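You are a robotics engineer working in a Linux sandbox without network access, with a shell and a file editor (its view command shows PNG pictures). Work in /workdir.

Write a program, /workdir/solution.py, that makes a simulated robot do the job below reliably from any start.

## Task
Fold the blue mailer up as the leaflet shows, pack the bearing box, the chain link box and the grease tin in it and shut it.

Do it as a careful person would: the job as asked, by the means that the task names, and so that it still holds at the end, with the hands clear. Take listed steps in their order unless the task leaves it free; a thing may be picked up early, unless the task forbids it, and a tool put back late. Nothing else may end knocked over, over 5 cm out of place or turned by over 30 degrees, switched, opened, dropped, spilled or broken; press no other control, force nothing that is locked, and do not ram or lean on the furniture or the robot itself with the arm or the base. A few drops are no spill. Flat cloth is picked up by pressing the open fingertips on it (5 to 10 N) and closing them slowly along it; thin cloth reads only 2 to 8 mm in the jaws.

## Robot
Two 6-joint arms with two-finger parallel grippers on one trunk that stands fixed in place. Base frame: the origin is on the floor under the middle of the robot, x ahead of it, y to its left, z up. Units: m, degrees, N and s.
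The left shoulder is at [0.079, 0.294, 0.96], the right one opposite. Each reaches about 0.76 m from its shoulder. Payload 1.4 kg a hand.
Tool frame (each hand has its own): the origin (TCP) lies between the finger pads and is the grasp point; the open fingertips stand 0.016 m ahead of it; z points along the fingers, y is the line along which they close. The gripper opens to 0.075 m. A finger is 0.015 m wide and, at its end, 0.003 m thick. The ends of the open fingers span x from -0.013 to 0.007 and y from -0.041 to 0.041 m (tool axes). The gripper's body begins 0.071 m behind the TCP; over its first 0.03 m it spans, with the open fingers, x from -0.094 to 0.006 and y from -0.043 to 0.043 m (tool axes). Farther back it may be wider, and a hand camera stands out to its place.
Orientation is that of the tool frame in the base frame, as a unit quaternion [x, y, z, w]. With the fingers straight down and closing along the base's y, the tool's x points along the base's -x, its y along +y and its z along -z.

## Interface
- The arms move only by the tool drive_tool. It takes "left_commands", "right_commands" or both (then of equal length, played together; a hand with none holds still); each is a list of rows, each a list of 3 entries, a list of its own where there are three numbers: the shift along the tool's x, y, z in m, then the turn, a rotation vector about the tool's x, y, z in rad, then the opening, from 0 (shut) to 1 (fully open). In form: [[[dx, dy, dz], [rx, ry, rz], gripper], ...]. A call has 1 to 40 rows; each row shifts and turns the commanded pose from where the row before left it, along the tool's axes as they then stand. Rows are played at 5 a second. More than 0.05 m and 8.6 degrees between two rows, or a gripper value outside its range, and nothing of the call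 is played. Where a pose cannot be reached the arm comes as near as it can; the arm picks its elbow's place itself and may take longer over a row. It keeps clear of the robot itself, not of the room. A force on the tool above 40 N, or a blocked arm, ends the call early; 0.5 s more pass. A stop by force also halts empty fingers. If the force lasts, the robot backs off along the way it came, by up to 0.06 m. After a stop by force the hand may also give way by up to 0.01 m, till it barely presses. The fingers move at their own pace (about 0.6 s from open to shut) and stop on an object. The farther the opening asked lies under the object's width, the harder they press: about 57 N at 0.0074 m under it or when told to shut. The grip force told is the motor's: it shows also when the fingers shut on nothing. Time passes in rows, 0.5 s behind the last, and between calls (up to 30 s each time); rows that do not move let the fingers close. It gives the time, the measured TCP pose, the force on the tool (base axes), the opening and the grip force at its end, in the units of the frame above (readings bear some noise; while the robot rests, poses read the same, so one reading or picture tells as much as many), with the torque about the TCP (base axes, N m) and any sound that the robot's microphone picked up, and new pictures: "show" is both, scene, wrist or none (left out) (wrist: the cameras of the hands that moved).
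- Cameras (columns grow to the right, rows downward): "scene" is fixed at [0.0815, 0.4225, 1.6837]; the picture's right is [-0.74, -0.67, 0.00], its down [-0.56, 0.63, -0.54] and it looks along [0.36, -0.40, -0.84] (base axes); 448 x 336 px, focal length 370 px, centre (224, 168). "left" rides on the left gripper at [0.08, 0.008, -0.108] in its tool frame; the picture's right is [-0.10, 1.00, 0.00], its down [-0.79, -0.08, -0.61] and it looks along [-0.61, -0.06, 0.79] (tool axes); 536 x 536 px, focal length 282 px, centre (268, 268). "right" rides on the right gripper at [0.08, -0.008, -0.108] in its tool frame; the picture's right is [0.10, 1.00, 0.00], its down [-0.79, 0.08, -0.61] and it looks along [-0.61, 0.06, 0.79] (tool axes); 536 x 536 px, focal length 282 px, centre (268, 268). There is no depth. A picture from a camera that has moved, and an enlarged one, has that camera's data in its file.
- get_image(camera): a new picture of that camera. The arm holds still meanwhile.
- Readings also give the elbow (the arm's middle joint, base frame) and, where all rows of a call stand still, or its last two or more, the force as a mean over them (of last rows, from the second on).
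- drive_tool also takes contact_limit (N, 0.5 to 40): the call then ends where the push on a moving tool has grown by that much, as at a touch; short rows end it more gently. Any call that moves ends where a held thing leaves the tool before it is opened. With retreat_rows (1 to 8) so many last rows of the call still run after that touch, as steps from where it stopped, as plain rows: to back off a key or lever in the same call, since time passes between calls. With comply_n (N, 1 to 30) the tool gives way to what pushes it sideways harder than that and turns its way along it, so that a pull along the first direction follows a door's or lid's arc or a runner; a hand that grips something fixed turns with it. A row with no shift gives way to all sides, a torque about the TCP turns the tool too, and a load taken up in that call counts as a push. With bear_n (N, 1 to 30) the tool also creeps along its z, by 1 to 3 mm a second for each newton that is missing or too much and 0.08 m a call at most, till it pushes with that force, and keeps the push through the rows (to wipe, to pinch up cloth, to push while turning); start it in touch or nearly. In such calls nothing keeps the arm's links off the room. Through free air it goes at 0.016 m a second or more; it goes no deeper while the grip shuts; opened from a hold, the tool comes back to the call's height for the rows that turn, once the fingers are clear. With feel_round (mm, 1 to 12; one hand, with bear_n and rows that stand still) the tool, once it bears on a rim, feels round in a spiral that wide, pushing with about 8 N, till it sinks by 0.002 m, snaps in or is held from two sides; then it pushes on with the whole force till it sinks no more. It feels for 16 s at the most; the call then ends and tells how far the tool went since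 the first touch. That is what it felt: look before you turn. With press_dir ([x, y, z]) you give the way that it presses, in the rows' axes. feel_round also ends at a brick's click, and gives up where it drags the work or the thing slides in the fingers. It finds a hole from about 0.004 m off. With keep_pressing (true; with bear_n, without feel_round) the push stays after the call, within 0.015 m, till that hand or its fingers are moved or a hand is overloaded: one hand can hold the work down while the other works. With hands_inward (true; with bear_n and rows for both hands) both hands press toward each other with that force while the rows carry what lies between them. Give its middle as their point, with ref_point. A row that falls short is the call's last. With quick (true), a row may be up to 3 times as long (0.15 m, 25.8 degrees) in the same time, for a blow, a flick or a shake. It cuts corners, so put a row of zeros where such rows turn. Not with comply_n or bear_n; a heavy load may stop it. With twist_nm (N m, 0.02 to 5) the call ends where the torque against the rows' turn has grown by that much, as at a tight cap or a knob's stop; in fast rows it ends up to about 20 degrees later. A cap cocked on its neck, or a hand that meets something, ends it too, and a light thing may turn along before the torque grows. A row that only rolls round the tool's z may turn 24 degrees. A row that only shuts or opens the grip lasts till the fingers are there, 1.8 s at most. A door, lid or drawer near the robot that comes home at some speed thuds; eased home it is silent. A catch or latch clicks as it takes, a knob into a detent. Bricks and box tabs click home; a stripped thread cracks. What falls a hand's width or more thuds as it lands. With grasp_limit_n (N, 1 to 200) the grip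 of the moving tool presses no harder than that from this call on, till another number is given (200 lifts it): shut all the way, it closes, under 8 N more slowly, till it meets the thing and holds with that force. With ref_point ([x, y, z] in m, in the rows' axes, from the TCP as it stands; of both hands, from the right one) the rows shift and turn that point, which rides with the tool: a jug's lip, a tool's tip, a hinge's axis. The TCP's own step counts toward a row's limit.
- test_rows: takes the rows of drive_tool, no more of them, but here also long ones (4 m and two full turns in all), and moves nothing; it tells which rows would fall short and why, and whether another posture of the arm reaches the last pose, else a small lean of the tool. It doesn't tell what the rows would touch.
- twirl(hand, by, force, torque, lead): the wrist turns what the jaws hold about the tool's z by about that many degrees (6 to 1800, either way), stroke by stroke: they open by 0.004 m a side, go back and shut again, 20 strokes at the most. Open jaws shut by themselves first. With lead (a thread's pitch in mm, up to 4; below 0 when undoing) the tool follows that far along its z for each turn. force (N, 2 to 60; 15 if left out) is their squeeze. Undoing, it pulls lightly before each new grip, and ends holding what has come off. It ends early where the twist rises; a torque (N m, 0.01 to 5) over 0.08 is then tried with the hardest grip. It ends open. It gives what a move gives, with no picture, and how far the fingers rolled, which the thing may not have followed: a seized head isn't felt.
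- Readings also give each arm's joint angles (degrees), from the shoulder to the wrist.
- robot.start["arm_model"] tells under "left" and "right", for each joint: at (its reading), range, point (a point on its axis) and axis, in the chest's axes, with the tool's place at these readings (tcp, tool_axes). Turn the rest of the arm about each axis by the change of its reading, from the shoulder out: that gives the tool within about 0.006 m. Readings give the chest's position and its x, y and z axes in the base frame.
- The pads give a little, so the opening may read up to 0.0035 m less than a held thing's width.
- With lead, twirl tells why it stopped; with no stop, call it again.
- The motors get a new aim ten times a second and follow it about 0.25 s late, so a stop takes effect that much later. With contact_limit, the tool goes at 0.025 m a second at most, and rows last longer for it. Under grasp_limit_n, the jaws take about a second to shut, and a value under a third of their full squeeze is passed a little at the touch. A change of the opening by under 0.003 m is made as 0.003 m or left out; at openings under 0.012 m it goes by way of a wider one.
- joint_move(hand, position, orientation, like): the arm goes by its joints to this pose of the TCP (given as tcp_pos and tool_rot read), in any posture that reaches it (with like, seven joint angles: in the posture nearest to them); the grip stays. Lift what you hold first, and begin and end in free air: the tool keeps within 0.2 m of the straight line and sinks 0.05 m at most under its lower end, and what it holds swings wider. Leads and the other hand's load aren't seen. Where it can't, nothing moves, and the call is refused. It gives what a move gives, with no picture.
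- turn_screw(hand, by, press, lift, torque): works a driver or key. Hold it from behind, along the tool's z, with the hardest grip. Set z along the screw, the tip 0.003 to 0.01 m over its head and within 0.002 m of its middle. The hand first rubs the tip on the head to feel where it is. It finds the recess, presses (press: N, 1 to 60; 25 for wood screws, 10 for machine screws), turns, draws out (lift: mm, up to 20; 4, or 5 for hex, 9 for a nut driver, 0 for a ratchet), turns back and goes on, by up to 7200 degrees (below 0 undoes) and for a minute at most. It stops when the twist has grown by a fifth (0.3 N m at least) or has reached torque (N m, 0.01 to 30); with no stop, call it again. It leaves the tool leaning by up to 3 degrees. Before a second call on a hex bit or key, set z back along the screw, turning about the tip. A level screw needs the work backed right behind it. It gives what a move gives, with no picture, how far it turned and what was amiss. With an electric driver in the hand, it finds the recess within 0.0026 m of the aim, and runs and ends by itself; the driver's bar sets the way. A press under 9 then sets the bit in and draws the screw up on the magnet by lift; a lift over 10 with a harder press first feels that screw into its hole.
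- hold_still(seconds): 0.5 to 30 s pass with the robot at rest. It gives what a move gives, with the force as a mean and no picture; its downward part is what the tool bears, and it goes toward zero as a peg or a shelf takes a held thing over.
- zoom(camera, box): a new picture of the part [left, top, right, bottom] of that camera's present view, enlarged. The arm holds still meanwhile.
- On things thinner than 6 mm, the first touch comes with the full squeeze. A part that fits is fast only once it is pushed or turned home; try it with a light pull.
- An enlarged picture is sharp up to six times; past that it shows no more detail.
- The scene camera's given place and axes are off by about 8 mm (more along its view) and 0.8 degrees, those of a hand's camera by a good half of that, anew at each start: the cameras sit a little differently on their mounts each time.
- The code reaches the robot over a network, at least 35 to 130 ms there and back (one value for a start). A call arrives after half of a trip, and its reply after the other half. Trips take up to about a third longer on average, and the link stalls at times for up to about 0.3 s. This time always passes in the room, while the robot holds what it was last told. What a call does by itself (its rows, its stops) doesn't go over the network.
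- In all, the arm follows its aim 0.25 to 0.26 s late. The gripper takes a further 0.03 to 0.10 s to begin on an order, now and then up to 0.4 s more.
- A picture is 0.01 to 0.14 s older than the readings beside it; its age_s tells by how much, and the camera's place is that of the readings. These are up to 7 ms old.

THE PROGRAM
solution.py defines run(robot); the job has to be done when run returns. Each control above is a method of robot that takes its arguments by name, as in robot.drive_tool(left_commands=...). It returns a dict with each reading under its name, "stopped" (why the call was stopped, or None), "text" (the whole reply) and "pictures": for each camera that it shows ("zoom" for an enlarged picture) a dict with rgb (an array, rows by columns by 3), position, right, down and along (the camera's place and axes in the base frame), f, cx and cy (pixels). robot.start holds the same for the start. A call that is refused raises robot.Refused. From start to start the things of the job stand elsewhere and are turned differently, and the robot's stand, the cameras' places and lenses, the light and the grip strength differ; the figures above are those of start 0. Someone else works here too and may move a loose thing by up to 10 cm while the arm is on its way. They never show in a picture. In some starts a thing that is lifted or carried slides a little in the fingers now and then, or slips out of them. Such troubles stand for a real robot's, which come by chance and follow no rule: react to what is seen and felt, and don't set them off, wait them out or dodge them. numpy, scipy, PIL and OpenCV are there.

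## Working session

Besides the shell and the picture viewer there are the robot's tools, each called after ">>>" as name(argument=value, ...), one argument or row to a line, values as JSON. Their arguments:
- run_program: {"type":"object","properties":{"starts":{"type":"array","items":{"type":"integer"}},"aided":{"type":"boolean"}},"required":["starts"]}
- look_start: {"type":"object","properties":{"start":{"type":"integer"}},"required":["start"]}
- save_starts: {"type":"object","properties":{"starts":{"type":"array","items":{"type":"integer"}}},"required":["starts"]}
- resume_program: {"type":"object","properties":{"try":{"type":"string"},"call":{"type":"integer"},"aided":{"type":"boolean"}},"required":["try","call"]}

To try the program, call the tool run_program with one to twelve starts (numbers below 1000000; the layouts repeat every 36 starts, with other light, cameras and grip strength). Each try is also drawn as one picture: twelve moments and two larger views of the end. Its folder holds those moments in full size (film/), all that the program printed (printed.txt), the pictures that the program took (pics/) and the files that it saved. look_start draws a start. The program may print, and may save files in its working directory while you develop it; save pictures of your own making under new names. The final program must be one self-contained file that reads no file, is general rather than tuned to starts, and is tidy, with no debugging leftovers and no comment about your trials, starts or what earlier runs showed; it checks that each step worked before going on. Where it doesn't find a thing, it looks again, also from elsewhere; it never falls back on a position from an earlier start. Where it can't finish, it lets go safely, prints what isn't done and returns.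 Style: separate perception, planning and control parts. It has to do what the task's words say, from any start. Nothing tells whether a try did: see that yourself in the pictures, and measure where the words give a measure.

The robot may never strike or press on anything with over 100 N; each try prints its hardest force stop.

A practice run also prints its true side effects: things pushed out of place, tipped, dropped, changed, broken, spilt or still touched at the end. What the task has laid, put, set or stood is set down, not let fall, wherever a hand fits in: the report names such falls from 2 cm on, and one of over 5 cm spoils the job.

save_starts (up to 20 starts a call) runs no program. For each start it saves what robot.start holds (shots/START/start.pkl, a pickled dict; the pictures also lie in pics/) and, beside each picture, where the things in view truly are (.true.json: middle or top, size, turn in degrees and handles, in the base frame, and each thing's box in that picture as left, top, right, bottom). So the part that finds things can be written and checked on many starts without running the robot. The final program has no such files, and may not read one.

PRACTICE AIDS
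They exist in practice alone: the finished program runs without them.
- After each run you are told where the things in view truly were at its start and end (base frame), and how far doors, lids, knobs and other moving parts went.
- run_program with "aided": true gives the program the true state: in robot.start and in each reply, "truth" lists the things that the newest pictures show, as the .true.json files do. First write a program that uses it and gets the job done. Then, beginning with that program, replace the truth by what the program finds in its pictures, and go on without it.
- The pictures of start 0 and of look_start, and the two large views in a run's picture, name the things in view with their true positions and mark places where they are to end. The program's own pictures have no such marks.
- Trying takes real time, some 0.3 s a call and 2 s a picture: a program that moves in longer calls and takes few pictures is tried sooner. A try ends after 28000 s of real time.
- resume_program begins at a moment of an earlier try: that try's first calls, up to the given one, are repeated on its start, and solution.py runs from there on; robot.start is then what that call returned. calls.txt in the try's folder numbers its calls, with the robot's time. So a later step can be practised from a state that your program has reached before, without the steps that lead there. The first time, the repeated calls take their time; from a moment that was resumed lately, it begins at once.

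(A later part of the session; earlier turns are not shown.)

>>> run_program(
  starts=[8,10,11,12,15,16,17,23,24,26],
  aided=true,
)

```text
start 8: the program ran to its end; ended at 2371 s after 727 calls; force stops 0; side effects: none; picture: runs/085_start8/film.png
truly, at the start (base frame, m): blue mailer middle [0.409, 0.237, 0.741], turned -76.0 degrees; bearing box middle [0.432, -0.215, 0.752], turned -171.0 degrees; blue mailer inside top [0.413, 0.238, 0.743], turned -76.0 degrees; chain link box middle [0.425, -0.142, 0.752], turned -178.0 degrees; grease tin middle [0.419, -0.07, 0.753], turned -175.0 degrees; spares tray middle [0.425, -0.142, 0.745], turned -175.0 degrees; blue mailer right front ear middle [0.353, 0.104, 0.741], turned to -0.0 degrees (shut 90.0, open 0.0); blue mailer front wall middle [0.324, 0.215, 0.741], turned to 0.0 degrees (shut 90.0, open 0.0); blue mailer right outer wall middle [0.439, 0.115, 0.741], turned to -0.0 degrees (shut 90.0, open 0.0); blue mailer right inner wall middle [0.456, 0.048, 0.741], turned to 0.0 degrees (shut 90.0, open 0.0); blue mailer right wall top middle [0.448, 0.082, 0.741], turned to 0.0 degrees (shut 90.0, open 0.0); blue mailer left front ear middle [0.297, 0.327, 0.741], turned to -0.0 degrees (shut 90.0, open 0.0); blue mailer right back ear middle [0.521, 0.146, 0.741], turned to 0.0 degrees (shut 90.0, open 0.0); blue mailer left outer wall middle [0.378, 0.358, 0.741], turned to -0.0 degrees (shut 90.0, open 0.0); blue mailer back wall middle [0.494, 0.258, 0.741], turned to -0.0 degrees (shut 90.0, open 0.0); mailer leaflet middle [0.639, -0.155, 0.873], turned -91.0 degrees
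truly, at the end (base frame, m): blue mailer middle [0.384, 0.234, 0.741], turned -96.0 degrees; bearing box middle [0.432, -0.215, 0.752], turned -171.0 degrees; blue mailer inside top [0.388, 0.234, 0.743], turned -96.0 degrees; chain link box middle [0.425, -0.142, 0.752], turned -178.0 degrees; grease tin middle [0.419, -0.07, 0.753], turned -175.0 degrees; blue mailer left inner wall middle [0.398, 0.377, 0.822], turned to 7.2 degrees (shut 90.0, open 0.0); blue mailer left front ear middle [0.347, 0.335, 0.779], turned to 74.3 degrees (shut 90.0, open 0.0); blue mailer left wall top middle [0.397, 0.373, 0.788], turned to 34.8 degrees (shut 90.0, open 0.0); blue mailer left outer wall middle [0.395, 0.35, 0.763], turned to 43.1 degrees (shut 90.0, open 0.0); blue mailer left lid wing middle [0.494, 0.329, 0.851], turned to -0.0 degrees (shut 90.0, open 0.0); blue mailer left back ear middle [0.439, 0.327, 0.778], turned to 71.4 degrees (shut 90.0, open 0.0); blue mailer front wall middle [0.315, 0.241, 0.77], turned to 67.0 degrees (shut 90.0, open 0.0); blue mailer tuck flap middle [0.514, 0.221, 0.928], turned to -0.0 degrees (shut 90.0, open 0.0); blue mailer lid middle [0.483, 0.224, 0.851], turned to -0.3 degrees (shut 90.0, open 0.0); blue mailer back wall middle [0.452, 0.227, 0.771], turned to 68.3 degrees (shut 90.0, open 0.0); blue mailer right front ear middle [0.328, 0.141, 0.779], turned to 71.5 degrees (shut 90.0, open 0.0)
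truly, parts that move: blue mailer right front ear turns from 90 (shut) to 0 (open) degrees: -0 at the start, -6.3 to 139.5 on the way, 71.5 at the end; blue mailer front wall turns from 90 (shut) to 0 (open) degrees: 0 at the start, 0 to 140.9 on the way, 67 at the end; blue mailer right outer wall turns from 90 (shut) to 0 (open) degrees: -0 at the start, -0.5 to 5.7 on the way, 5.7 at the end; blue mailer right inner wall turns from 90 (shut) to 0 (open) degrees: 0 at the start, -0.6 to 51.6 on the way, 51.6 at the end; blue mailer right wall top turns from 90 (shut) to 0 (open) degrees: 0 at the start, -0.2 to 20.8 on the way, 7.3 at the end; blue mailer left front ear turns from 90 (shut) to 0 (open) degrees: -0 at the start, -25.6 to 144.7 on the way, 74.3 at the end; blue mailer right back ear turns from 90 (shut) to 0 (open) degrees: 0 at the start, -25.3 to 143.5 on the way, 73.2 at the end; blue mailer left outer wall turns from 90 (shut) to 0 (open) degrees: -0 at the start, -0.5 to 90.3 on the way, 43.1 at the end
Stopped: the outer_right wall would not rise.
Not done: raise the right side wall
Not done: roll in the right side wall
Not done: roll in the left side wall
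Not done: pack the spares
Not done: bend the lid's right wing
Not done: bend the lid's left wing
Not done: bend the tuck flap
Not done: shut the lid

start 10: the program ran to its end; ended at 2338 s after 728 calls; force stops 0; side effects: none; picture: runs/085_start10/film.png
truly, at the start (base frame, m): blue mailer middle [0.481, 0.265, 0.741], turned -72.0 degrees; bearing box middle [0.403, -0.22, 0.752], turned 160.0 degrees; blue mailer inside top [0.485, 0.267, 0.743], turned -72.0 degrees; chain link box middle [0.433, -0.152, 0.752], turned 153.0 degrees; grease tin middle [0.462, -0.087, 0.753], turned 156.0 degrees; blue mailer front wall middle [0.397, 0.239, 0.741], turned to 0.0 degrees (shut 90.0, open 0.0); blue mailer right front ear middle [0.434, 0.129, 0.741], turned to -0.0 degrees (shut 90.0, open 0.0); spares tray middle [0.433, -0.152, 0.745], turned 156.0 degrees; blue mailer left front ear middle [0.363, 0.348, 0.741], turned to -0.0 degrees (shut 90.0, open 0.0); blue mailer right outer wall middle [0.519, 0.146, 0.741], turned to -0.0 degrees (shut 90.0, open 0.0); blue mailer left outer wall middle [0.442, 0.384, 0.741], turned to -0.0 degrees (shut 90.0, open 0.0); blue mailer right wall top middle [0.53, 0.113, 0.741], turned to 0.0 degrees (shut 90.0, open 0.0); blue mailer left wall top middle [0.432, 0.418, 0.741], turned to 0.0 degrees (shut 90.0, open 0.0); blue mailer right inner wall middle [0.54, 0.081, 0.741], turned to 0.0 degrees (shut 90.0, open 0.0); blue mailer back wall middle [0.565, 0.293, 0.741], turned to -0.0 degrees (shut 90.0, open 0.0); blue mailer left inner wall middle [0.421, 0.45, 0.741], turned to 0.0 degrees (shut 90.0, open 0.0)
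truly, at the end (base frame, m): blue mailer middle [0.383, 0.234, 0.741], turned -94.0 degrees; bearing box middle [0.403, -0.22, 0.752], turned 160.0 degrees; blue mailer inside top [0.387, 0.233, 0.743], turned -94.0 degrees; chain link box middle [0.433, -0.152, 0.752], turned 153.0 degrees; grease tin middle [0.462, -0.087, 0.753], turned 156.0 degrees; blue mailer left inner wall middle [0.392, 0.376, 0.822], turned to 7.3 degrees (shut 90.0, open 0.0); blue mailer left wall top middle [0.392, 0.373, 0.788], turned to 34.8 degrees (shut 90.0, open 0.0); blue mailer left front ear middle [0.343, 0.334, 0.779], turned to 73.3 degrees (shut 90.0, open 0.0); blue mailer left outer wall middle [0.39, 0.35, 0.763], turned to 43.3 degrees (shut 90.0, open 0.0); blue mailer left lid wing middle [0.49, 0.332, 0.851], turned to -0.0 degrees (shut 90.0, open 0.0); blue mailer left back ear middle [0.435, 0.328, 0.778], turned to 71.7 degrees (shut 90.0, open 0.0); blue mailer front wall middle [0.314, 0.238, 0.77], turned to 66.7 degrees (shut 90.0, open 0.0); blue mailer tuck flap middle [0.514, 0.225, 0.927], turned to -0.0 degrees (shut 90.0, open 0.0); blue mailer lid middle [0.483, 0.227, 0.851], turned to -0.2 degrees (shut 90.0, open 0.0); blue mailer back wall middle [0.451, 0.229, 0.771], turned to 68.1 degrees (shut 90.0, open 0.0); blue mailer right front ear middle [0.33, 0.139, 0.779], turned to 72.0 degrees (shut 90.0, open 0.0)
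truly, parts that move: blue mailer front wall turns from 90 (shut) to 0 (open) degrees: 0 at the start, 0 to 140.3 on the way, 66.7 at the end; blue mailer right front ear turns from 90 (shut) to 0 (open) degrees: -0 at the start, -5.7 to 140.5 on the way, 72 at the end; blue mailer left front ear turns from 90 (shut) to 0 (open) degrees: -0 at the start, -25.3 to 143.3 on the way, 73.3 at the end; blue mailer right outer wall turns from 90 (shut) to 0 (open) degrees: -0 at the start, -1.1 to 2.2 on the way, -0 at the end; blue mailer left outer wall turns from 90 (shut) to 0 (open) degrees: -0 at the start, -0 to 90.9 on the way, 43.3 at the end; blue mailer right wall top turns from 90 (shut) to 0 (open) degrees: 0 at the start, -0.2 to 19.1 on the way, 6.4 at the end; blue mailer left wall top turns from 90 (shut) to 0 (open) degrees: 0 at the start, -0.1 to 70 on the way, 34.8 at the end; blue mailer right inner wall turns from 90 (shut) to 0 (open) degrees: 0 at the start, 0 to 50.8 on the way, 50.8 at the end
Stopped: the outer_right wall would not rise.
Not done: raise the right side wall
Not done: roll in the right side wall
Not done: roll in the left side wall
Not done: pack the spares
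Not done: bend the lid's right wing
Not done: bend the lid's left wing
Not done: bend the tuck flap
Not done: shut the lid

start 11: the program ran to its end; ended at 1758 s after 549 calls; force stops 1, the hardest at 40 N; side effects: none; picture: runs/085_start11/film.png
truly, at the start (base frame, m): blue mailer middle [0.444, 0.207, 0.741], turned -104.0 degrees; bearing box middle [0.472, -0.124, 0.752], turned -89.0 degrees; blue mailer inside top [0.447, 0.206, 0.743], turned -104.0 degrees; chain link box middle [0.398, -0.12, 0.752], turned -96.0 degrees; grease tin middle [0.326, -0.117, 0.753], turned -93.0 degrees; blue mailer right front ear middle [0.332, 0.116, 0.741], turned to -0.0 degrees (shut 90.0, open 0.0); blue mailer front wall middle [0.358, 0.228, 0.741], turned to 0.0 degrees (shut 90.0, open 0.0); spares tray middle [0.398, -0.12, 0.745], turned -93.0 degrees; blue mailer right outer wall middle [0.414, 0.086, 0.741], turned to -0.0 degrees (shut 90.0, open 0.0); blue mailer right inner wall middle [0.397, 0.019, 0.741], turned to 0.0 degrees (shut 90.0, open 0.0); blue mailer right wall top middle [0.406, 0.052, 0.741], turned to 0.0 degrees (shut 90.0, open 0.0); blue mailer left front ear middle [0.387, 0.34, 0.741], turned to -0.0 degrees (shut 90.0, open 0.0); blue mailer right back ear middle [0.5, 0.075, 0.741], turned to 0.0 degrees (shut 90.0, open 0.0); blue mailer left outer wall middle [0.473, 0.329, 0.741], turned to -0.0 degrees (shut 90.0, open 0.0); blue mailer back wall middle [0.529, 0.187, 0.741], turned to -0.0 degrees (shut 90.0, open 0.0); blue mailer left wall top middle [0.481, 0.363, 0.741], turned to 0.0 degrees (shut 90.0, open 0.0)
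truly, at the end (base frame, m): blue mailer middle [0.357, 0.221, 0.741], turned -94.0 degrees; bearing box middle [0.472, -0.124, 0.752], turned -89.0 degrees; chain link box middle [0.398, -0.12, 0.752], turned -96.0 degrees; grease tin middle [0.326, -0.117, 0.753], turned -93.0 degrees; blue mailer left inner wall middle [0.367, 0.372, 0.816], turned to 28.0 degrees (shut 90.0, open 0.0); blue mailer left front ear middle [0.315, 0.32, 0.779], turned to 75.4 degrees (shut 90.0, open 0.0); blue mailer left lid wing middle [0.47, 0.319, 0.848], turned to 0.0 degrees (shut 90.0, open 0.0); blue mailer left outer wall middle [0.364, 0.339, 0.761], turned to 37.2 degrees (shut 90.0, open 0.0); blue mailer left back ear middle [0.413, 0.32, 0.778], turned to 58.8 degrees (shut 90.0, open 0.0); blue mailer front wall middle [0.286, 0.225, 0.769], turned to 63.2 degrees (shut 90.0, open 0.0); blue mailer tuck flap middle [0.499, 0.211, 0.923], turned to -0.0 degrees (shut 90.0, open 0.0); blue mailer lid middle [0.463, 0.214, 0.848], turned to -0.0 degrees (shut 90.0, open 0.0); blue mailer back wall middle [0.426, 0.216, 0.77], turned to 64.7 degrees (shut 90.0, open 0.0); blue mailer right inner wall middle [0.349, 0.111, 0.819], turned to 46.8 degrees (shut 90.0, open 0.0); blue mailer right front ear middle [0.301, 0.127, 0.779], turned to 73.2 degrees (shut 90.0, open 0.0); blue mailer right lid wing middle [0.456, 0.108, 0.848], turned to -0.1 degrees (shut 90.0, open 0.0)
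truly, parts that move: blue mailer right front ear turns from 90 (shut) to 0 (open) degrees: -0 at the start, -4.8 to 142.3 on the way, 73.2 at the end; blue mailer front wall turns from 90 (shut) to 0 (open) degrees: 0 at the start, 0 to 139.8 on the way, 63.2 at the end; blue mailer right outer wall turns from 90 (shut) to 0 (open) degrees: -0 at the start, -0.9 to 90.4 on the way, 51.9 at the end; blue mailer right inner wall turns from 90 (shut) to 0 (open) degrees: 0 at the start, 0 to 88 on the way, 46.8 at the end; blue mailer right wall top turns from 90 (shut) to 0 (open) degrees: 0 at the start, -0.2 to 72.9 on the way, 37.8 at the end; blue mailer left front ear turns from 90 (shut) to 0 (open) degrees: -0 at the start, -24.5 to 147.4 on the way, 75.4 at the end; blue mailer right back ear turns from 90 (shut) to 0 (open) degrees: 0 at the start, -25.9 to 142.3 on the way, 72.9 at the end; blue mailer left outer wall turns from 90 (shut) to 0 (open) degrees: -0 at the start, -0 to 93.2 on the way, 37.2 at the end
Stopped: the left hand has no room to work.
Not done: roll in the right side wall
Not done: roll in the left side wall
Not done: pack the spares
Not done: bend the lid's right wing
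Not done: bend the lid's left wing
Not done: bend the tuck flap
Not done: shut the lid

start 12: the program ran to its end; ended at 3794 s after 1474 calls; force stops 0; side effects: none; picture: runs/085_start12/film.png
truly, at the start (base frame, m): blue mailer middle [0.412, 0.268, 0.741], turned -110.0 degrees; bearing box middle [0.437, -0.225, 0.752], turned -171.0 degrees; blue mailer inside top [0.416, 0.266, 0.743], turned -110.0 degrees; chain link box middle [0.43, -0.151, 0.752], turned -178.0 degrees; grease tin middle [0.424, -0.079, 0.753], turned -175.0 degrees; blue mailer right front ear middle [0.292, 0.189, 0.741], turned to -0.0 degrees (shut 90.0, open 0.0); blue mailer right outer wall middle [0.37, 0.15, 0.741], turned to -0.0 degrees (shut 90.0, open 0.0); blue mailer right wall top middle [0.358, 0.117, 0.741], turned to 0.0 degrees (shut 90.0, open 0.0); blue mailer front wall middle [0.33, 0.297, 0.741], turned to 0.0 degrees (shut 90.0, open 0.0); blue mailer right inner wall middle [0.346, 0.085, 0.741], turned to 0.0 degrees (shut 90.0, open 0.0); blue mailer right back ear middle [0.455, 0.13, 0.741], turned to 0.0 degrees (shut 90.0, open 0.0); blue mailer back wall middle [0.495, 0.237, 0.741], turned to -0.0 degrees (shut 90.0, open 0.0); blue mailer left front ear middle [0.37, 0.405, 0.741], turned to -0.0 degrees (shut 90.0, open 0.0); blue mailer left outer wall middle [0.455, 0.385, 0.741], turned to -0.0 degrees (shut 90.0, open 0.0); spares tray middle [0.43, -0.151, 0.745], turned -175.0 degrees; blue mailer right lid wing middle [0.541, 0.109, 0.741], turned to 0.0 degrees (shut 90.0, open 0.0)
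truly, at the end (base frame, m): blue mailer middle [0.362, 0.211, 0.741], turned -97.0 degrees; bearing box middle [0.437, -0.225, 0.752], turned -171.0 degrees; blue mailer inside top [0.366, 0.211, 0.743], turned -97.0 degrees; chain link box middle [0.43, -0.151, 0.752], turned -178.0 degrees; grease tin middle [0.424, -0.079, 0.753], turned -175.0 degrees; blue mailer left inner wall middle [0.381, 0.37, 0.81], turned to 26.4 degrees (shut 90.0, open 0.0); blue mailer left lid wing middle [0.451, 0.307, 0.858], turned to 0.0 degrees (shut 90.0, open 0.0); blue mailer left front ear middle [0.332, 0.312, 0.777], turned to 73.3 degrees (shut 90.0, open 0.0); blue mailer left outer wall middle [0.376, 0.331, 0.758], turned to 31.6 degrees (shut 90.0, open 0.0); blue mailer tuck flap middle [0.453, 0.2, 0.939], turned to -0.0 degrees (shut 90.0, open 0.0); blue mailer left back ear middle [0.411, 0.304, 0.775], turned to 71.3 degrees (shut 90.0, open 0.0); blue mailer front wall middle [0.298, 0.219, 0.772], turned to 74.7 degrees (shut 90.0, open 0.0); blue mailer lid middle [0.438, 0.202, 0.858], turned to -0.6 degrees (shut 90.0, open 0.0); blue mailer back wall middle [0.423, 0.204, 0.773], turned to 80.3 degrees (shut 90.0, open 0.0); blue mailer right inner wall middle [0.35, 0.107, 0.81], turned to 69.9 degrees (shut 90.0, open 0.0); blue mailer right front ear middle [0.31, 0.12, 0.777], turned to 74.8 degrees (shut 90.0, open 0.0)
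truly, parts that move: blue mailer right front ear turns from 90 (shut) to 0 (open) degrees: -0 at the start, -6.6 to 143.3 on the way, 74.8 at the end; blue mailer right outer wall turns from 90 (shut) to 0 (open) degrees: -0 at the start, -3.1 to 92.7 on the way, 51 at the end; blue mailer right wall top turns from 90 (shut) to 0 (open) degrees: 0 at the start, -0.2 to 61.2 on the way, 34.9 at the end; blue mailer front wall turns from 90 (shut) to 0 (open) degrees: 0 at the start, 0 to 141.1 on the way, 74.7 at the end; blue mailer right inner wall turns from 90 (shut) to 0 (open) degrees: 0 at the start, 0 to 131.3 on the way, 69.9 at the end; blue mailer right back ear turns from 90 (shut) to 0 (open) degrees: 0 at the start, -25.9 to 142.4 on the way, 79 at the end; blue mailer back wall turns from 90 (shut) to 0 (open) degrees: -0 at the start, -0 to 87.1 on the way, 80.3 at the end; blue mailer left front ear turns from 90 (shut) to 0 (open) degrees: -0 at the start, -25.5 to 143.1 on the way, 73.3 at the end
Stopped: the tabs of the inner_right wall would not click home.
Not done: roll in the right side wall
Not done: roll in the left side wall
Not done: pack the spares
Not done: bend the lid's right wing
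Not done: bend the lid's left wing
Not done: bend the tuck flap
Not done: shut the lid

start 15: the program ran to its end; ended at 721 s after 280 calls; force stops 0; side effects: none; picture: runs/085_start15/film.png
truly, at the start (base frame, m): blue mailer middle [0.479, 0.129, 0.741], turned -71.0 degrees; bearing box middle [0.529, -0.41, 0.752], turned -170.0 degrees; blue mailer inside top [0.483, 0.131, 0.743], turned -71.0 degrees; chain link box middle [0.521, -0.337, 0.752], turned -177.0 degrees; grease tin middle [0.513, -0.265, 0.753], turned -174.0 degrees; blue mailer front wall middle [0.396, 0.101, 0.741], turned to 0.0 degrees (shut 90.0, open 0.0); blue mailer right front ear middle [0.434, -0.007, 0.741], turned to -0.0 degrees (shut 90.0, open 0.0); blue mailer left front ear middle [0.36, 0.211, 0.741], turned to -0.0 degrees (shut 90.0, open 0.0); blue mailer right outer wall middle [0.519, 0.011, 0.741], turned to -0.0 degrees (shut 90.0, open 0.0); blue mailer left outer wall middle [0.439, 0.248, 0.741], turned to -0.0 degrees (shut 90.0, open 0.0); blue mailer right wall top middle [0.53, -0.022, 0.741], turned to 0.0 degrees (shut 90.0, open 0.0); blue mailer left wall top middle [0.428, 0.281, 0.741], turned to 0.0 degrees (shut 90.0, open 0.0); blue mailer right inner wall middle [0.541, -0.055, 0.741], turned to 0.0 degrees (shut 90.0, open 0.0); blue mailer left inner wall middle [0.417, 0.313, 0.741], turned to 0.0 degrees (shut 90.0, open 0.0); blue mailer back wall middle [0.563, 0.157, 0.741], turned to -0.0 degrees (shut 90.0, open 0.0); blue mailer right back ear middle [0.598, 0.048, 0.741], turned to 0.0 degrees (shut 90.0, open 0.0)
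truly, at the end (base frame, m): blue mailer middle [0.377, 0.248, 0.742], turned -87.0 degrees; bearing box middle [0.529, -0.41, 0.752], turned -170.0 degrees; blue mailer inside top [0.381, 0.249, 0.743], turned -87.0 degrees; chain link box middle [0.521, -0.337, 0.752], turned -177.0 degrees; grease tin middle [0.513, -0.265, 0.753], turned -174.0 degrees; blue mailer left front ear middle [0.303, 0.359, 0.77], turned to -5.5 degrees (shut 90.0, open 0.0); blue mailer left lid wing middle [0.466, 0.359, 0.853], turned to 0.0 degrees (shut 90.0, open 0.0); blue mailer left inner wall middle [0.365, 0.442, 0.742], turned to 0.1 degrees (shut 90.0, open 0.0); blue mailer left wall top middle [0.367, 0.408, 0.742], turned to -0.1 degrees (shut 90.0, open 0.0); blue mailer left back ear middle [0.415, 0.348, 0.778], turned to 72.6 degrees (shut 90.0, open 0.0); blue mailer left outer wall middle [0.369, 0.373, 0.742], turned to 0.0 degrees (shut 90.0, open 0.0); blue mailer tuck flap middle [0.499, 0.256, 0.931], turned to -0.0 degrees (shut 90.0, open 0.0); blue mailer front wall middle [0.312, 0.245, 0.771], turned to 73.8 degrees (shut 90.0, open 0.0); blue mailer lid middle [0.472, 0.254, 0.853], turned to 0.3 degrees (shut 90.0, open 0.0); blue mailer back wall middle [0.444, 0.252, 0.771], turned to 70.6 degrees (shut 90.0, open 0.0); spares tray middle [0.521, -0.337, 0.745], turned -174.0 degrees
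truly, parts that move: blue mailer front wall turns from 90 (shut) to 0 (open) degrees: 0 at the start, 0 to 140.9 on the way, 73.8 at the end; blue mailer right front ear turns from 90 (shut) to 0 (open) degrees: -0 at the start, -6.4 to 1.2 on the way, -1.1 at the end; blue mailer left front ear turns from 90 (shut) to 0 (open) degrees: -0 at the start, -25.2 to 100.1 on the way, -5.5 at the end; blue mailer right outer wall turns from 90 (shut) to 0 (open) degrees: -0 at the start, -0.6 to 1.3 on the way, 0 at the end; blue mailer left outer wall turns from 90 (shut) to 0 (open) degrees: -0 at the start, -0 to 0.8 on the way, 0 at the end; blue mailer right wall top turns from 90 (shut) to 0 (open) degrees: 0 at the start, -0.3 to 0 on the way, -0.1 at the end; blue mailer left wall top turns from 90 (shut) to 0 (open) degrees: 0 at the start, -0.1 to 1 on the way, -0.1 at the end; blue mailer right inner wall turns from 90 (shut) to 0 (open) degrees: 0 at the start, 0 to 0.5 on the way, 0.1 at the end
Stopped: stopped in row 20 (left hand): the arm was blocked (forearm on something outside); the commanded pose is now the measured one.
Not done: fold in the left front ear
Not done: fold in the right front ear
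Not done: fold in the right back ear
Not done: raise the left side wall
Not done: raise the right side wall
Not done: roll in the right side wall
Not done: roll in the left side wall
Not done: pack the spares
Not done: bend the lid's right wing
Not done: bend the lid's left wing
Not done: bend the tuck flap
Not done: shut the lid

start 16: the program ran to its end; ended at 3581 s after 1254 calls; force stops 0; side effects: none; picture: runs/085_start16/film.png
truly, at the start (base frame, m): blue mailer middle [0.449, 0.155, 0.741], turned -86.0 degrees; bearing box middle [0.422, -0.147, 0.752], turned -22.0 degrees; blue mailer inside top [0.453, 0.155, 0.743], turned -86.0 degrees; chain link box middle [0.389, -0.214, 0.752], turned -29.0 degrees; grease tin middle [0.358, -0.278, 0.753], turned -26.0 degrees; blue mailer front wall middle [0.361, 0.149, 0.741], turned to 0.0 degrees (shut 90.0, open 0.0); blue mailer right front ear middle [0.369, 0.035, 0.741], turned to -0.0 degrees (shut 90.0, open 0.0); blue mailer left front ear middle [0.355, 0.264, 0.741], turned to -0.0 degrees (shut 90.0, open 0.0); blue mailer right outer wall middle [0.456, 0.03, 0.741], turned to -0.0 degrees (shut 90.0, open 0.0); blue mailer right wall top middle [0.459, -0.005, 0.741], turned to 0.0 degrees (shut 90.0, open 0.0); blue mailer left outer wall middle [0.441, 0.279, 0.741], turned to -0.0 degrees (shut 90.0, open 0.0); blue mailer right inner wall middle [0.461, -0.039, 0.741], turned to 0.0 degrees (shut 90.0, open 0.0); blue mailer back wall middle [0.537, 0.16, 0.741], turned to -0.0 degrees (shut 90.0, open 0.0); blue mailer left wall top middle [0.439, 0.314, 0.741], turned to 0.0 degrees (shut 90.0, open 0.0); blue mailer right back ear middle [0.542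, 0.045, 0.741], turned to 0.0 degrees (shut 90.0, open 0.0); blue mailer left inner wall middle [0.437, 0.348, 0.741], turned to 0.0 degrees (shut 90.0, open 0.0)
truly, at the end (base frame, m): blue mailer middle [0.384, 0.229, 0.741], turned -94.0 degrees; bearing box middle [0.422, -0.147, 0.752], turned -22.0 degrees; blue mailer inside top [0.388, 0.229, 0.743], turned -94.0 degrees; chain link box middle [0.389, -0.214, 0.752], turned -29.0 degrees; grease tin middle [0.358, -0.278, 0.753], turned -26.0 degrees; blue mailer left inner wall middle [0.392, 0.333, 0.808], turned to 72.6 degrees (shut 90.0, open 0.0); blue mailer left lid wing middle [0.45, 0.33, 0.86], turned to -0.3 degrees (shut 90.0, open 0.0); blue mailer left wall top middle [0.394, 0.362, 0.794], turned to 35.2 degrees (shut 90.0, open 0.0); blue mailer left front ear middle [0.359, 0.323, 0.772], turned to 85.8 degrees (shut 90.0, open 0.0); blue mailer tuck flap middle [0.444, 0.224, 0.942], turned to -0.0 degrees (shut 90.0, open 0.0); blue mailer left outer wall middle [0.392, 0.342, 0.766], turned to 50.7 degrees (shut 90.0, open 0.0); blue mailer left back ear middle [0.423, 0.318, 0.772], turned to 85.8 degrees (shut 90.0, open 0.0); blue mailer lid middle [0.442, 0.225, 0.859], turned to -0.1 degrees (shut 90.0, open 0.0); blue mailer front wall middle [0.327, 0.233, 0.773], turned to 89.0 degrees (shut 90.0, open 0.0); blue mailer back wall middle [0.441, 0.225, 0.773], turned to 89.0 degrees (shut 90.0, open 0.0); spares tray middle [0.389, -0.214, 0.745], turned -26.0 degrees
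truly, parts that move: blue mailer front wall turns from 90 (shut) to 0 (open) degrees: 0 at the start, 0 to 141 on the way, 89 at the end; blue mailer right front ear turns from 90 (shut) to 0 (open) degrees: -0 at the start, -6.5 to 137.7 on the way, 89.5 at the end; blue mailer left front ear turns from 90 (shut) to 0 (open) degrees: -0 at the start, -24.8 to 145.1 on the way, 85.8 at the end; blue mailer right outer wall turns from 90 (shut) to 0 (open) degrees: -0 at the start, -0.9 to 93 on the way, 89.8 at the end; blue mailer right wall top turns from 90 (shut) to 0 (open) degrees: 0 at the start, -0.3 to 80.4 on the way, 73.4 at the end; blue mailer left outer wall turns from 90 (shut) to 0 (open) degrees: -0 at the start, -0 to 91.1 on the way, 50.7 at the end; blue mailer right inner wall turns from 90 (shut) to 0 (open) degrees: 0 at the start, 0 to 112.2 on the way, 105.7 at the end; blue mailer back wall turns from 90 (shut) to 0 (open) degrees: -0 at the start, -0.2 to 139.2 on the way, 89 at the end
Stopped: the tabs of the inner_left wall would not click home.
Not done: roll in the left side wall
Not done: pack the spares
Not done: bend the lid's right wing
Not done: bend the lid's left wing
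Not done: bend the tuck flap
Not done: shut the lid

start 17: the program ran to its end; ended at 2405 s after 842 calls; force stops 0; side effects: none; picture: runs/085_start17/film.png
truly, at the start (base frame, m): blue mailer middle [0.39, 0.183, 0.741], turned -97.0 degrees; bearing box middle [0.356, -0.188, 0.752], turned 121.0 degrees; blue mailer inside top [0.394, 0.182, 0.743], turned -97.0 degrees; chain link box middle [0.422, -0.155, 0.752], turned 114.0 degrees; grease tin middle [0.486, -0.123, 0.753], turned 117.0 degrees; spares tray middle [0.422, -0.155, 0.745], turned 117.0 degrees; blue mailer front wall middle [0.303, 0.194, 0.741], turned to 0.0 degrees (shut 90.0, open 0.0); blue mailer right front ear middle [0.289, 0.08, 0.741], turned to -0.0 degrees (shut 90.0, open 0.0); blue mailer right inner wall middle [0.365, -0.009, 0.741], turned to 0.0 degrees (shut 90.0, open 0.0); blue mailer left front ear middle [0.319, 0.308, 0.741], turned to -0.0 degrees (shut 90.0, open 0.0); blue mailer right outer wall middle [0.374, 0.059, 0.741], turned to 0.0 degrees (shut 90.0, open 0.0); blue mailer right wall top middle [0.369, 0.024, 0.741], turned to 0.0 degrees (shut 90.0, open 0.0); blue mailer left outer wall middle [0.406, 0.307, 0.741], turned to -0.0 degrees (shut 90.0, open 0.0); blue mailer back wall middle [0.478, 0.172, 0.741], turned to -0.0 degrees (shut 90.0, open 0.0); blue mailer right back ear middle [0.461, 0.058, 0.741], turned to 0.0 degrees (shut 90.0, open 0.0); blue mailer left wall top middle [0.411, 0.342, 0.741], turned to 0.0 degrees (shut 90.0, open 0.0)
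truly, at the end (base frame, m): blue mailer middle [0.375, 0.242, 0.741], turned -95.0 degrees; bearing box middle [0.356, -0.188, 0.752], turned 121.0 degrees; blue mailer inside top [0.379, 0.242, 0.743], turned -95.0 degrees; chain link box middle [0.422, -0.155, 0.752], turned 114.0 degrees; grease tin middle [0.486, -0.123, 0.753], turned 117.0 degrees; blue mailer left inner wall middle [0.388, 0.402, 0.809], turned to 19.0 degrees (shut 90.0, open 0.0); blue mailer left front ear middle [0.331, 0.35, 0.778], turned to 57.0 degrees (shut 90.0, open 0.0); blue mailer left wall top middle [0.387, 0.391, 0.776], turned to 24.1 degrees (shut 90.0, open 0.0); blue mailer left outer wall middle [0.385, 0.362, 0.758], turned to 30.6 degrees (shut 90.0, open 0.0); blue mailer left lid wing middle [0.488, 0.338, 0.85], turned to -0.4 degrees (shut 90.0, open 0.0); blue mailer left back ear middle [0.433, 0.342, 0.777], turned to 54.7 degrees (shut 90.0, open 0.0); blue mailer front wall middle [0.303, 0.248, 0.769], turned to 60.6 degrees (shut 90.0, open 0.0); blue mailer tuck flap middle [0.512, 0.231, 0.925], turned to -0.0 degrees (shut 90.0, open 0.0); blue mailer lid middle [0.479, 0.233, 0.849], turned to -0.3 degrees (shut 90.0, open 0.0); blue mailer back wall middle [0.444, 0.236, 0.77], turned to 66.3 degrees (shut 90.0, open 0.0); blue mailer right inner wall middle [0.366, 0.14, 0.809], turned to 73.1 degrees (shut 90.0, open 0.0)
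truly, parts that move: blue mailer front wall turns from 90 (shut) to 0 (open) degrees: 0 at the start, 0 to 140.2 on the way, 60.6 at the end; blue mailer right front ear turns from 90 (shut) to 0 (open) degrees: -0 at the start, -5.4 to 139 on the way, 71.4 at the end; blue mailer right inner wall turns from 90 (shut) to 0 (open) degrees: 0 at the start, 0 to 130.4 on the way, 73.1 at the end; blue mailer left front ear turns from 90 (shut) to 0 (open) degrees: -0 at the start, -25 to 139.4 on the way, 57 at the end; blue mailer right outer wall turns from 90 (shut) to 0 (open) degrees: 0 at the start, -1.4 to 94.6 on the way, 52.9 at the end; blue mailer right wall top turns from 90 (shut) to 0 (open) degrees: 0 at the start, -0.3 to 60.9 on the way, 34.2 at the end; blue mailer left outer wall turns from 90 (shut) to 0 (open) degrees: -0 at the start, -0 to 93.1 on the way, 30.6 at the end; blue mailer back wall turns from 90 (shut) to 0 (open) degrees: -0 at the start, -0 to 87.3 on the way, 66.3 at the end
Stopped: the left hand has no room to work.
Not done: roll in the right side wall
Not done: roll in the left side wall
Not done: pack the spares
Not done: bend the lid's right wing
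Not done: bend the lid's left wing
Not done: bend the tuck flap
Not done: shut the lid

start 23: the program ran to its end; ended at 1794 s after 601 calls; force stops 0; side effects: none; picture: runs/085_start23/film.png
truly, at the start (base frame, m): blue mailer middle [0.478, 0.273, 0.741], turned -92.0 degrees; bearing box middle [0.397, -0.231, 0.752], turned 151.0 degrees; blue mailer inside top [0.482, 0.273, 0.743], turned -92.0 degrees; chain link box middle [0.436, -0.168, 0.752], turned 144.0 degrees; grease tin middle [0.475, -0.108, 0.753], turned 147.0 degrees; spares tray middle [0.436, -0.168, 0.745], turned 147.0 degrees; blue mailer right front ear middle [0.388, 0.161, 0.741], turned to -0.0 degrees (shut 90.0, open 0.0); blue mailer front wall middle [0.391, 0.276, 0.741], turned to 0.0 degrees (shut 90.0, open 0.0); blue mailer right outer wall middle [0.474, 0.148, 0.741], turned to -0.0 degrees (shut 90.0, open 0.0); blue mailer right wall top middle [0.473, 0.113, 0.741], turned to 0.0 degrees (shut 90.0, open 0.0); blue mailer right inner wall middle [0.472, 0.079, 0.741], turned to 0.0 degrees (shut 90.0, open 0.0); blue mailer left front ear middle [0.396, 0.391, 0.741], turned to -0.0 degrees (shut 90.0, open 0.0); blue mailer right back ear middle [0.561, 0.155, 0.741], turned to 0.0 degrees (shut 90.0, open 0.0); mailer leaflet middle [0.672, -0.147, 0.873], turned -90.0 degrees; blue mailer left outer wall middle [0.483, 0.398, 0.741], turned to -0.0 degrees (shut 90.0, open 0.0); blue mailer back wall middle [0.567, 0.27, 0.741], turned to -0.0 degrees (shut 90.0, open 0.0)
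truly, at the end (base frame, m): blue mailer middle [0.36, 0.197, 0.741], turned -87.0 degrees; bearing box middle [0.397, -0.231, 0.752], turned 151.0 degrees; blue mailer inside top [0.364, 0.197, 0.743], turned -87.0 degrees; chain link box middle [0.436, -0.168, 0.752], turned 144.0 degrees; grease tin middle [0.475, -0.108, 0.753], turned 147.0 degrees; blue mailer left inner wall middle [0.351, 0.359, 0.806], turned to 7.7 degrees (shut 90.0, open 0.0); blue mailer left wall top middle [0.351, 0.347, 0.774], turned to 34.4 degrees (shut 90.0, open 0.0); blue mailer left lid wing middle [0.444, 0.307, 0.855], turned to -1.4 degrees (shut 90.0, open 0.0); blue mailer left front ear middle [0.308, 0.29, 0.779], turned to 76.4 degrees (shut 90.0, open 0.0); blue mailer left outer wall middle [0.353, 0.318, 0.756], turned to 28.1 degrees (shut 90.0, open 0.0); blue mailer left back ear middle [0.398, 0.301, 0.776], turned to 60.0 degrees (shut 90.0, open 0.0); blue mailer tuck flap middle [0.473, 0.203, 0.934], turned to -0.0 degrees (shut 90.0, open 0.0); blue mailer lid middle [0.449, 0.202, 0.855], turned to -0.9 degrees (shut 90.0, open 0.0); blue mailer front wall middle [0.291, 0.193, 0.77], turned to 65.9 degrees (shut 90.0, open 0.0); blue mailer back wall middle [0.425, 0.2, 0.772], turned to 74.3 degrees (shut 90.0, open 0.0); blue mailer right inner wall middle [0.366, 0.093, 0.811], turned to 69.3 degrees (shut 90.0, open 0.0)
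truly, parts that move: blue mailer right front ear turns from 90 (shut) to 0 (open) degrees: -0 at the start, -6.8 to 139.7 on the way, 71.8 at the end; blue mailer front wall turns from 90 (shut) to 0 (open) degrees: 0 at the start, 0 to 141.2 on the way, 65.9 at the end; blue mailer right outer wall turns from 90 (shut) to 0 (open) degrees: -0 at the start, -2.4 to 93.6 on the way, 52.3 at the end; blue mailer right wall top turns from 90 (shut) to 0 (open) degrees: 0 at the start, -0.2 to 60.8 on the way, 34.4 at the end; blue mailer right inner wall turns from 90 (shut) to 0 (open) degrees: 0 at the start, 0 to 128 on the way, 69.3 at the end; blue mailer left front ear turns from 90 (shut) to 0 (open) degrees: -0 at the start, -24.7 to 147.9 on the way, 76.4 at the end; blue mailer right back ear turns from 90 (shut) to 0 (open) degrees: 0 at the start, -26 to 141.8 on the way, 75.2 at the end; blue mailer left outer wall turns from 90 (shut) to 0 (open) degrees: -0 at the start, -0 to 90.7 on the way, 28.1 at the end
Stopped: the fingers have slipped off the ears.
Not done: roll in the right side wall
Not done: roll in the left side wall
Not done: pack the spares
Not done: bend the lid's right wing
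Not done: bend the lid's left wing
Not done: bend the tuck flap
Not done: shut the lid

start 24: the program ran to its end; ended at 2772 s after 1026 calls; force stops 0; side effects: none; picture: runs/085_start24/film.png
truly, at the start (base frame, m): blue mailer middle [0.378, 0.203, 0.741], turned -121.0 degrees; bearing box middle [0.412, -0.074, 0.752], turned -12.0 degrees; blue mailer inside top [0.382, 0.201, 0.743], turned -121.0 degrees; chain link box middle [0.393, -0.146, 0.752], turned -19.0 degrees; grease tin middle [0.373, -0.215, 0.753], turned -16.0 degrees; spares tray middle [0.393, -0.146, 0.745], turned -16.0 degrees; blue mailer right outer wall middle [0.314, 0.096, 0.741], turned to -0.0 degrees (shut 90.0, open 0.0); blue mailer right front ear middle [0.245, 0.148, 0.741], turned to -0.0 degrees (shut 90.0, open 0.0); blue mailer right wall top middle [0.296, 0.066, 0.741], turned to 0.0 degrees (shut 90.0, open 0.0); blue mailer front wall middle [0.303, 0.248, 0.741], turned to 0.0 degrees (shut 90.0, open 0.0); blue mailer right inner wall middle [0.279, 0.036, 0.741], turned to 0.0 degrees (shut 90.0, open 0.0); blue mailer right back ear middle [0.394, 0.06, 0.741], turned to 0.0 degrees (shut 90.0, open 0.0); blue mailer back wall middle [0.454, 0.158, 0.741], turned to -0.0 degrees (shut 90.0, open 0.0); blue mailer right lid wing middle [0.475, 0.023, 0.741], turned to 0.0 degrees (shut 90.0, open 0.0); blue mailer left front ear middle [0.363, 0.346, 0.741], turned to -0.0 degrees (shut 90.0, open 0.0); blue mailer left outer wall middle [0.442, 0.31, 0.741], turned to -0.0 degrees (shut 90.0, open 0.0)
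truly, at the end (base frame, m): blue mailer middle [0.385, 0.227, 0.741], turned -91.0 degrees; bearing box middle [0.412, -0.074, 0.752], turned -12.0 degrees; blue mailer inside top [0.389, 0.227, 0.743], turned -91.0 degrees; chain link box middle [0.393, -0.146, 0.752], turned -19.0 degrees; grease tin middle [0.373, -0.215, 0.753], turned -16.0 degrees; blue mailer left inner wall middle [0.389, 0.404, 0.787], turned to 7.7 degrees (shut 90.0, open 0.0); blue mailer left front ear middle [0.346, 0.325, 0.777], turned to 74.3 degrees (shut 90.0, open 0.0); blue mailer left lid wing middle [0.464, 0.331, 0.858], turned to -1.2 degrees (shut 90.0, open 0.0); blue mailer left wall top middle [0.388, 0.384, 0.759], turned to 34.5 degrees (shut 90.0, open 0.0); blue mailer left outer wall middle [0.388, 0.351, 0.749], turned to 13.5 degrees (shut 90.0, open 0.0); blue mailer tuck flap middle [0.476, 0.225, 0.939], turned to -0.0 degrees (shut 90.0, open 0.0); blue mailer left back ear middle [0.425, 0.324, 0.775], turned to 72.6 degrees (shut 90.0, open 0.0); blue mailer front wall middle [0.321, 0.228, 0.772], turned to 75.4 degrees (shut 90.0, open 0.0); blue mailer lid middle [0.462, 0.226, 0.858], turned to -0.6 degrees (shut 90.0, open 0.0); blue mailer back wall middle [0.447, 0.226, 0.773], turned to 80.6 degrees (shut 90.0, open 0.0); blue mailer right inner wall middle [0.383, 0.122, 0.81], turned to 69.7 degrees (shut 90.0, open 0.0)
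truly, parts that move: blue mailer right outer wall turns from 90 (shut) to 0 (open) degrees: -0 at the start, -1.7 to 90.5 on the way, 50.6 at the end; blue mailer right front ear turns from 90 (shut) to 0 (open) degrees: -0 at the start, -6.9 to 141.4 on the way, 75.2 at the end; blue mailer right wall top turns from 90 (shut) to 0 (open) degrees: 0 at the start, -0.3 to 61.1 on the way, 34.7 at the end; blue mailer front wall turns from 90 (shut) to 0 (open) degrees: 0 at the start, 0 to 141.4 on the way, 75.4 at the end; blue mailer right inner wall turns from 90 (shut) to 0 (open) degrees: 0 at the start, 0 to 127.3 on the way, 69.7 at the end; blue mailer right back ear turns from 90 (shut) to 0 (open) degrees: 0 at the start, -25.6 to 142.1 on the way, 79.1 at the end; blue mailer back wall turns from 90 (shut) to 0 (open) degrees: -0 at the start, -0 to 86.9 on the way, 80.6 at the end; blue mailer right lid wing turns from 90 (shut) to 0 (open) degrees: 0 at the start, -0.5 to 0 on the way, -0.4 at the end
Stopped: the tabs of the inner_right wall would not click home.
Not done: roll in the right side wall
Not done: roll in the left side wall
Not done: pack the spares
Not done: bend the lid's right wing
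Not done: bend the lid's left wing
Not done: bend the tuck flap
Not done: shut the lid

start 26: the program ran to its end; ended at 2898 s after 1103 calls; force stops 0; side effects: none; picture: runs/085_start26/film.png
truly, at the start (base frame, m): blue mailer middle [0.395, 0.21, 0.741], turned -103.0 degrees; bearing box middle [0.469, -0.272, 0.752], turned -160.0 degrees; blue mailer inside top [0.399, 0.209, 0.743], turned -103.0 degrees; chain link box middle [0.45, -0.2, 0.752], turned -167.0 degrees; grease tin middle [0.43, -0.131, 0.753], turned -164.0 degrees; blue mailer right inner wall middle [0.352, 0.021, 0.741], turned to 0.0 degrees (shut 90.0, open 0.0); blue mailer right front ear middle [0.285, 0.118, 0.741], turned to -0.0 degrees (shut 90.0, open 0.0); spares tray middle [0.45, -0.2, 0.745], turned -164.0 degrees; blue mailer front wall middle [0.31, 0.23, 0.741], turned to 0.0 degrees (shut 90.0, open 0.0); blue mailer right outer wall middle [0.367, 0.088, 0.741], turned to -0.0 degrees (shut 90.0, open 0.0); blue mailer right wall top middle [0.359, 0.054, 0.741], turned to 0.0 degrees (shut 90.0, open 0.0); blue mailer right back ear middle [0.454, 0.079, 0.741], turned to 0.0 degrees (shut 90.0, open 0.0); blue mailer back wall middle [0.481, 0.19, 0.741], turned to -0.0 degrees (shut 90.0, open 0.0); blue mailer left front ear middle [0.337, 0.342, 0.741], turned to -0.0 degrees (shut 90.0, open 0.0); blue mailer left outer wall middle [0.423, 0.332, 0.741], turned to -0.0 degrees (shut 90.0, open 0.0); blue mailer right lid wing middle [0.542, 0.068, 0.741], turned to 0.0 degrees (shut 90.0, open 0.0)
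truly, at the end (base frame, m): blue mailer middle [0.371, 0.232, 0.741], turned -95.0 degrees; bearing box middle [0.469, -0.272, 0.752], turned -160.0 degrees; blue mailer inside top [0.375, 0.232, 0.743], turned -95.0 degrees; chain link box middle [0.45, -0.2, 0.752], turned -167.0 degrees; grease tin middle [0.43, -0.131, 0.753], turned -164.0 degrees; blue mailer left inner wall middle [0.386, 0.394, 0.807], turned to 7.1 degrees (shut 90.0, open 0.0); blue mailer left front ear middle [0.339, 0.333, 0.777], turned to 73.0 degrees (shut 90.0, open 0.0); blue mailer left lid wing middle [0.459, 0.33, 0.858], turned to -1.3 degrees (shut 90.0, open 0.0); blue mailer left wall top middle [0.385, 0.382, 0.775], turned to 34.1 degrees (shut 90.0, open 0.0); blue mailer left outer wall middle [0.383, 0.353, 0.757], turned to 28.6 degrees (shut 90.0, open 0.0); blue mailer tuck flap middle [0.465, 0.224, 0.939], turned to -0.0 degrees (shut 90.0, open 0.0); blue mailer left back ear middle [0.418, 0.326, 0.775], turned to 71.7 degrees (shut 90.0, open 0.0); blue mailer front wall middle [0.307, 0.238, 0.772], turned to 74.9 degrees (shut 90.0, open 0.0); blue mailer lid middle [0.449, 0.225, 0.857], turned to -1.4 degrees (shut 90.0, open 0.0); blue mailer back wall middle [0.433, 0.227, 0.773], turned to 80.1 degrees (shut 90.0, open 0.0); blue mailer right inner wall middle [0.362, 0.128, 0.81], turned to 70.5 degrees (shut 90.0, open 0.0)
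truly, parts that move: blue mailer right inner wall turns from 90 (shut) to 0 (open) degrees: 0 at the start, 0 to 128.6 on the way, 70.5 at the end; blue mailer right front ear turns from 90 (shut) to 0 (open) degrees: -0 at the start, -6.6 to 143.2 on the way, 75.3 at the end; blue mailer front wall turns from 90 (shut) to 0 (open) degrees: 0 at the start, 0 to 141.1 on the way, 74.9 at the end; blue mailer right outer wall turns from 90 (shut) to 0 (open) degrees: -0 at the start, -5 to 92.7 on the way, 51.5 at the end; blue mailer right wall top turns from 90 (shut) to 0 (open) degrees: 0 at the start, -0.2 to 61.4 on the way, 35 at the end; blue mailer right back ear turns from 90 (shut) to 0 (open) degrees: 0 at the start, -25.5 to 141.9 on the way, 79 at the end; blue mailer back wall turns from 90 (shut) to 0 (open) degrees: -0 at the start, -0 to 87.7 on the way, 80.1 at the end; blue mailer left front ear turns from 90 (shut) to 0 (open) degrees: -0 at the start, -25.3 to 141.7 on the way, 73 at the end
Stopped: the tabs of the inner_right wall would not click home.
Not done: roll in the right side wall
Not done: roll in the left side wall
Not done: pack the spares
Not done: bend the lid's right wing
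Not done: bend the lid's left wing
Not done: bend the tuck flap
Not done: shut the lid
```

```bash
cd /workdir; for s in 8 10 11 12 16 17 23 24 26; do echo -n "$s: "; sed -n '/STAGE s07/,/STAGE s09/p' runs/085_start$s/log.txt | grep -E "^ +#[0-9]+ |plan . lift" | grep -oE "(inner|outer|top)[LR]=-?[0-9]+|lift inner_.* m" | sed 's/inner_//; s/inner/i/; s/outer/o/; s/top/t/; s/ 0.0 0.061 3//; s/ m$/:/' | head -40 | tr '\n' ' '; echo; done
```

```text
8: lift left 0 -1: lift left 0 -1: iL=21 tL=70 iL=8 tL=34 iL=19 oL=90 tL=64 iL=8 oL=44 tL=35 lift right 10 -1: lift right 10 -1: lift right 10 -1: iR=44 tR=21 iR=18 tR=6 iR=40 oR=4 iR=43 iR=45 iR=48 iR=51 
10: lift left 0 -1: lift left 0 -1: iL=21 tL=70 iL=8 tL=33 iL=20 oL=91 tL=64 iL=8 oL=44 tL=35 lift right 10 -1: lift right 10 -1: lift right 10 -1: lift right 10 -1: lift right 10 -1: iR=38 tR=19 iR=16 tR=6 iR=42 iR=45 iR=48 iR=50 
11: lift left 0 -1: lift left 0 -1: iL=58 tL=36 iL=27 tL=15 iL=56 oL=93 tL=36 iL=28 oL=46 tL=17 lift right 10 -1: lift right 10 -1: lift right 10 -1: lift right 10 -1: tR=3 lift right 10 -1: iR=26 tR=58 iR=10 tR=27 iR=22 oR=81 tR=73 iR=10 oR=39 tR=37 
12: lift left 0 -1: lift left 0 -1: iL=56 tL=37 iL=26 tL=16 iL=54 oL=92 tL=38 iL=27 oL=44 tL=18 lift right 10 -1: iR=29 tR=20 iR=12 tR=7 lift right 10 -1: iR=70 tR=23 iR=34 tR=9 iR=71 oR=92 tR=21 iR=38 oR=45 tR=9 
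16: lift left 0 -1: lift left 0 -1: iL=59 tL=32 iL=28 tL=14 iL=59 oL=91 tL=33 iL=30 oL=44 tL=15 lift right 10 -1: lift right 10 -1: lift right 10 -1: lift right 10 -1: lift right 10 -1: lift right 10 -1: lift right 10 -1: tR=3 lift right 10 -1: iR=18 tR=64 iR=6 tR=30 iR=15 oR=79 tR=79 iR=7 oR=38 tR=41 
17: lift left 0 -1: lift left 0 -1: iL=44 tL=47 iL=19 tL=20 iL=40 oL=93 tL=50 iL=20 oL=45 tL=25 lift right 10 -1: lift right 10 -1: lift right 10 -1: lift right 10 -1: lift right 10 -1: lift right 10 -1: lift right 10 -1: lift right 10 -1: lift right 10 -1: lift right 10 -1: lift right 10 -1: lift right 10 -1: lift right 0 -1: iR=58 tR=25 iR=27 tR=10 iR=60 oR=95 tR=25 iR=31 oR=46 tR=11 
23: lift left 0 -1: lift left 0 -1: iL=21 tL=66 iL=8 tL=32 iL=20 oL=91 tL=64 iL=8 oL=44 tL=35 lift right 10 -1: iR=47 tR=22 iR=29 tR=8 iR=67 oR=93 tR=22 iR=35 oR=45 tR=9 
24: lift left 0 -1: lift left 0 -1: lift left 0 -1: iL=22 tL=68 iL=8 tL=33 iL=21 oL=87 tL=65 iL=8 oL=42 tL=36 lift right 10 -1: iR=43 tR=22 iR=24 tR=8 iR=86 oR=71 tR=23 iR=44 oR=34 tR=10 
26: lift left 0 -1: lift left 0 -1: iL=21 tL=68 iL=8 tL=33 iL=19 oL=89 tL=66 iL=8 oL=43 tL=36 lift right 10 -1: iR=57 tR=22 iR=29 tR=8 iR=68 oR=89 tR=22 iR=36 oR=43 tR=9 
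```

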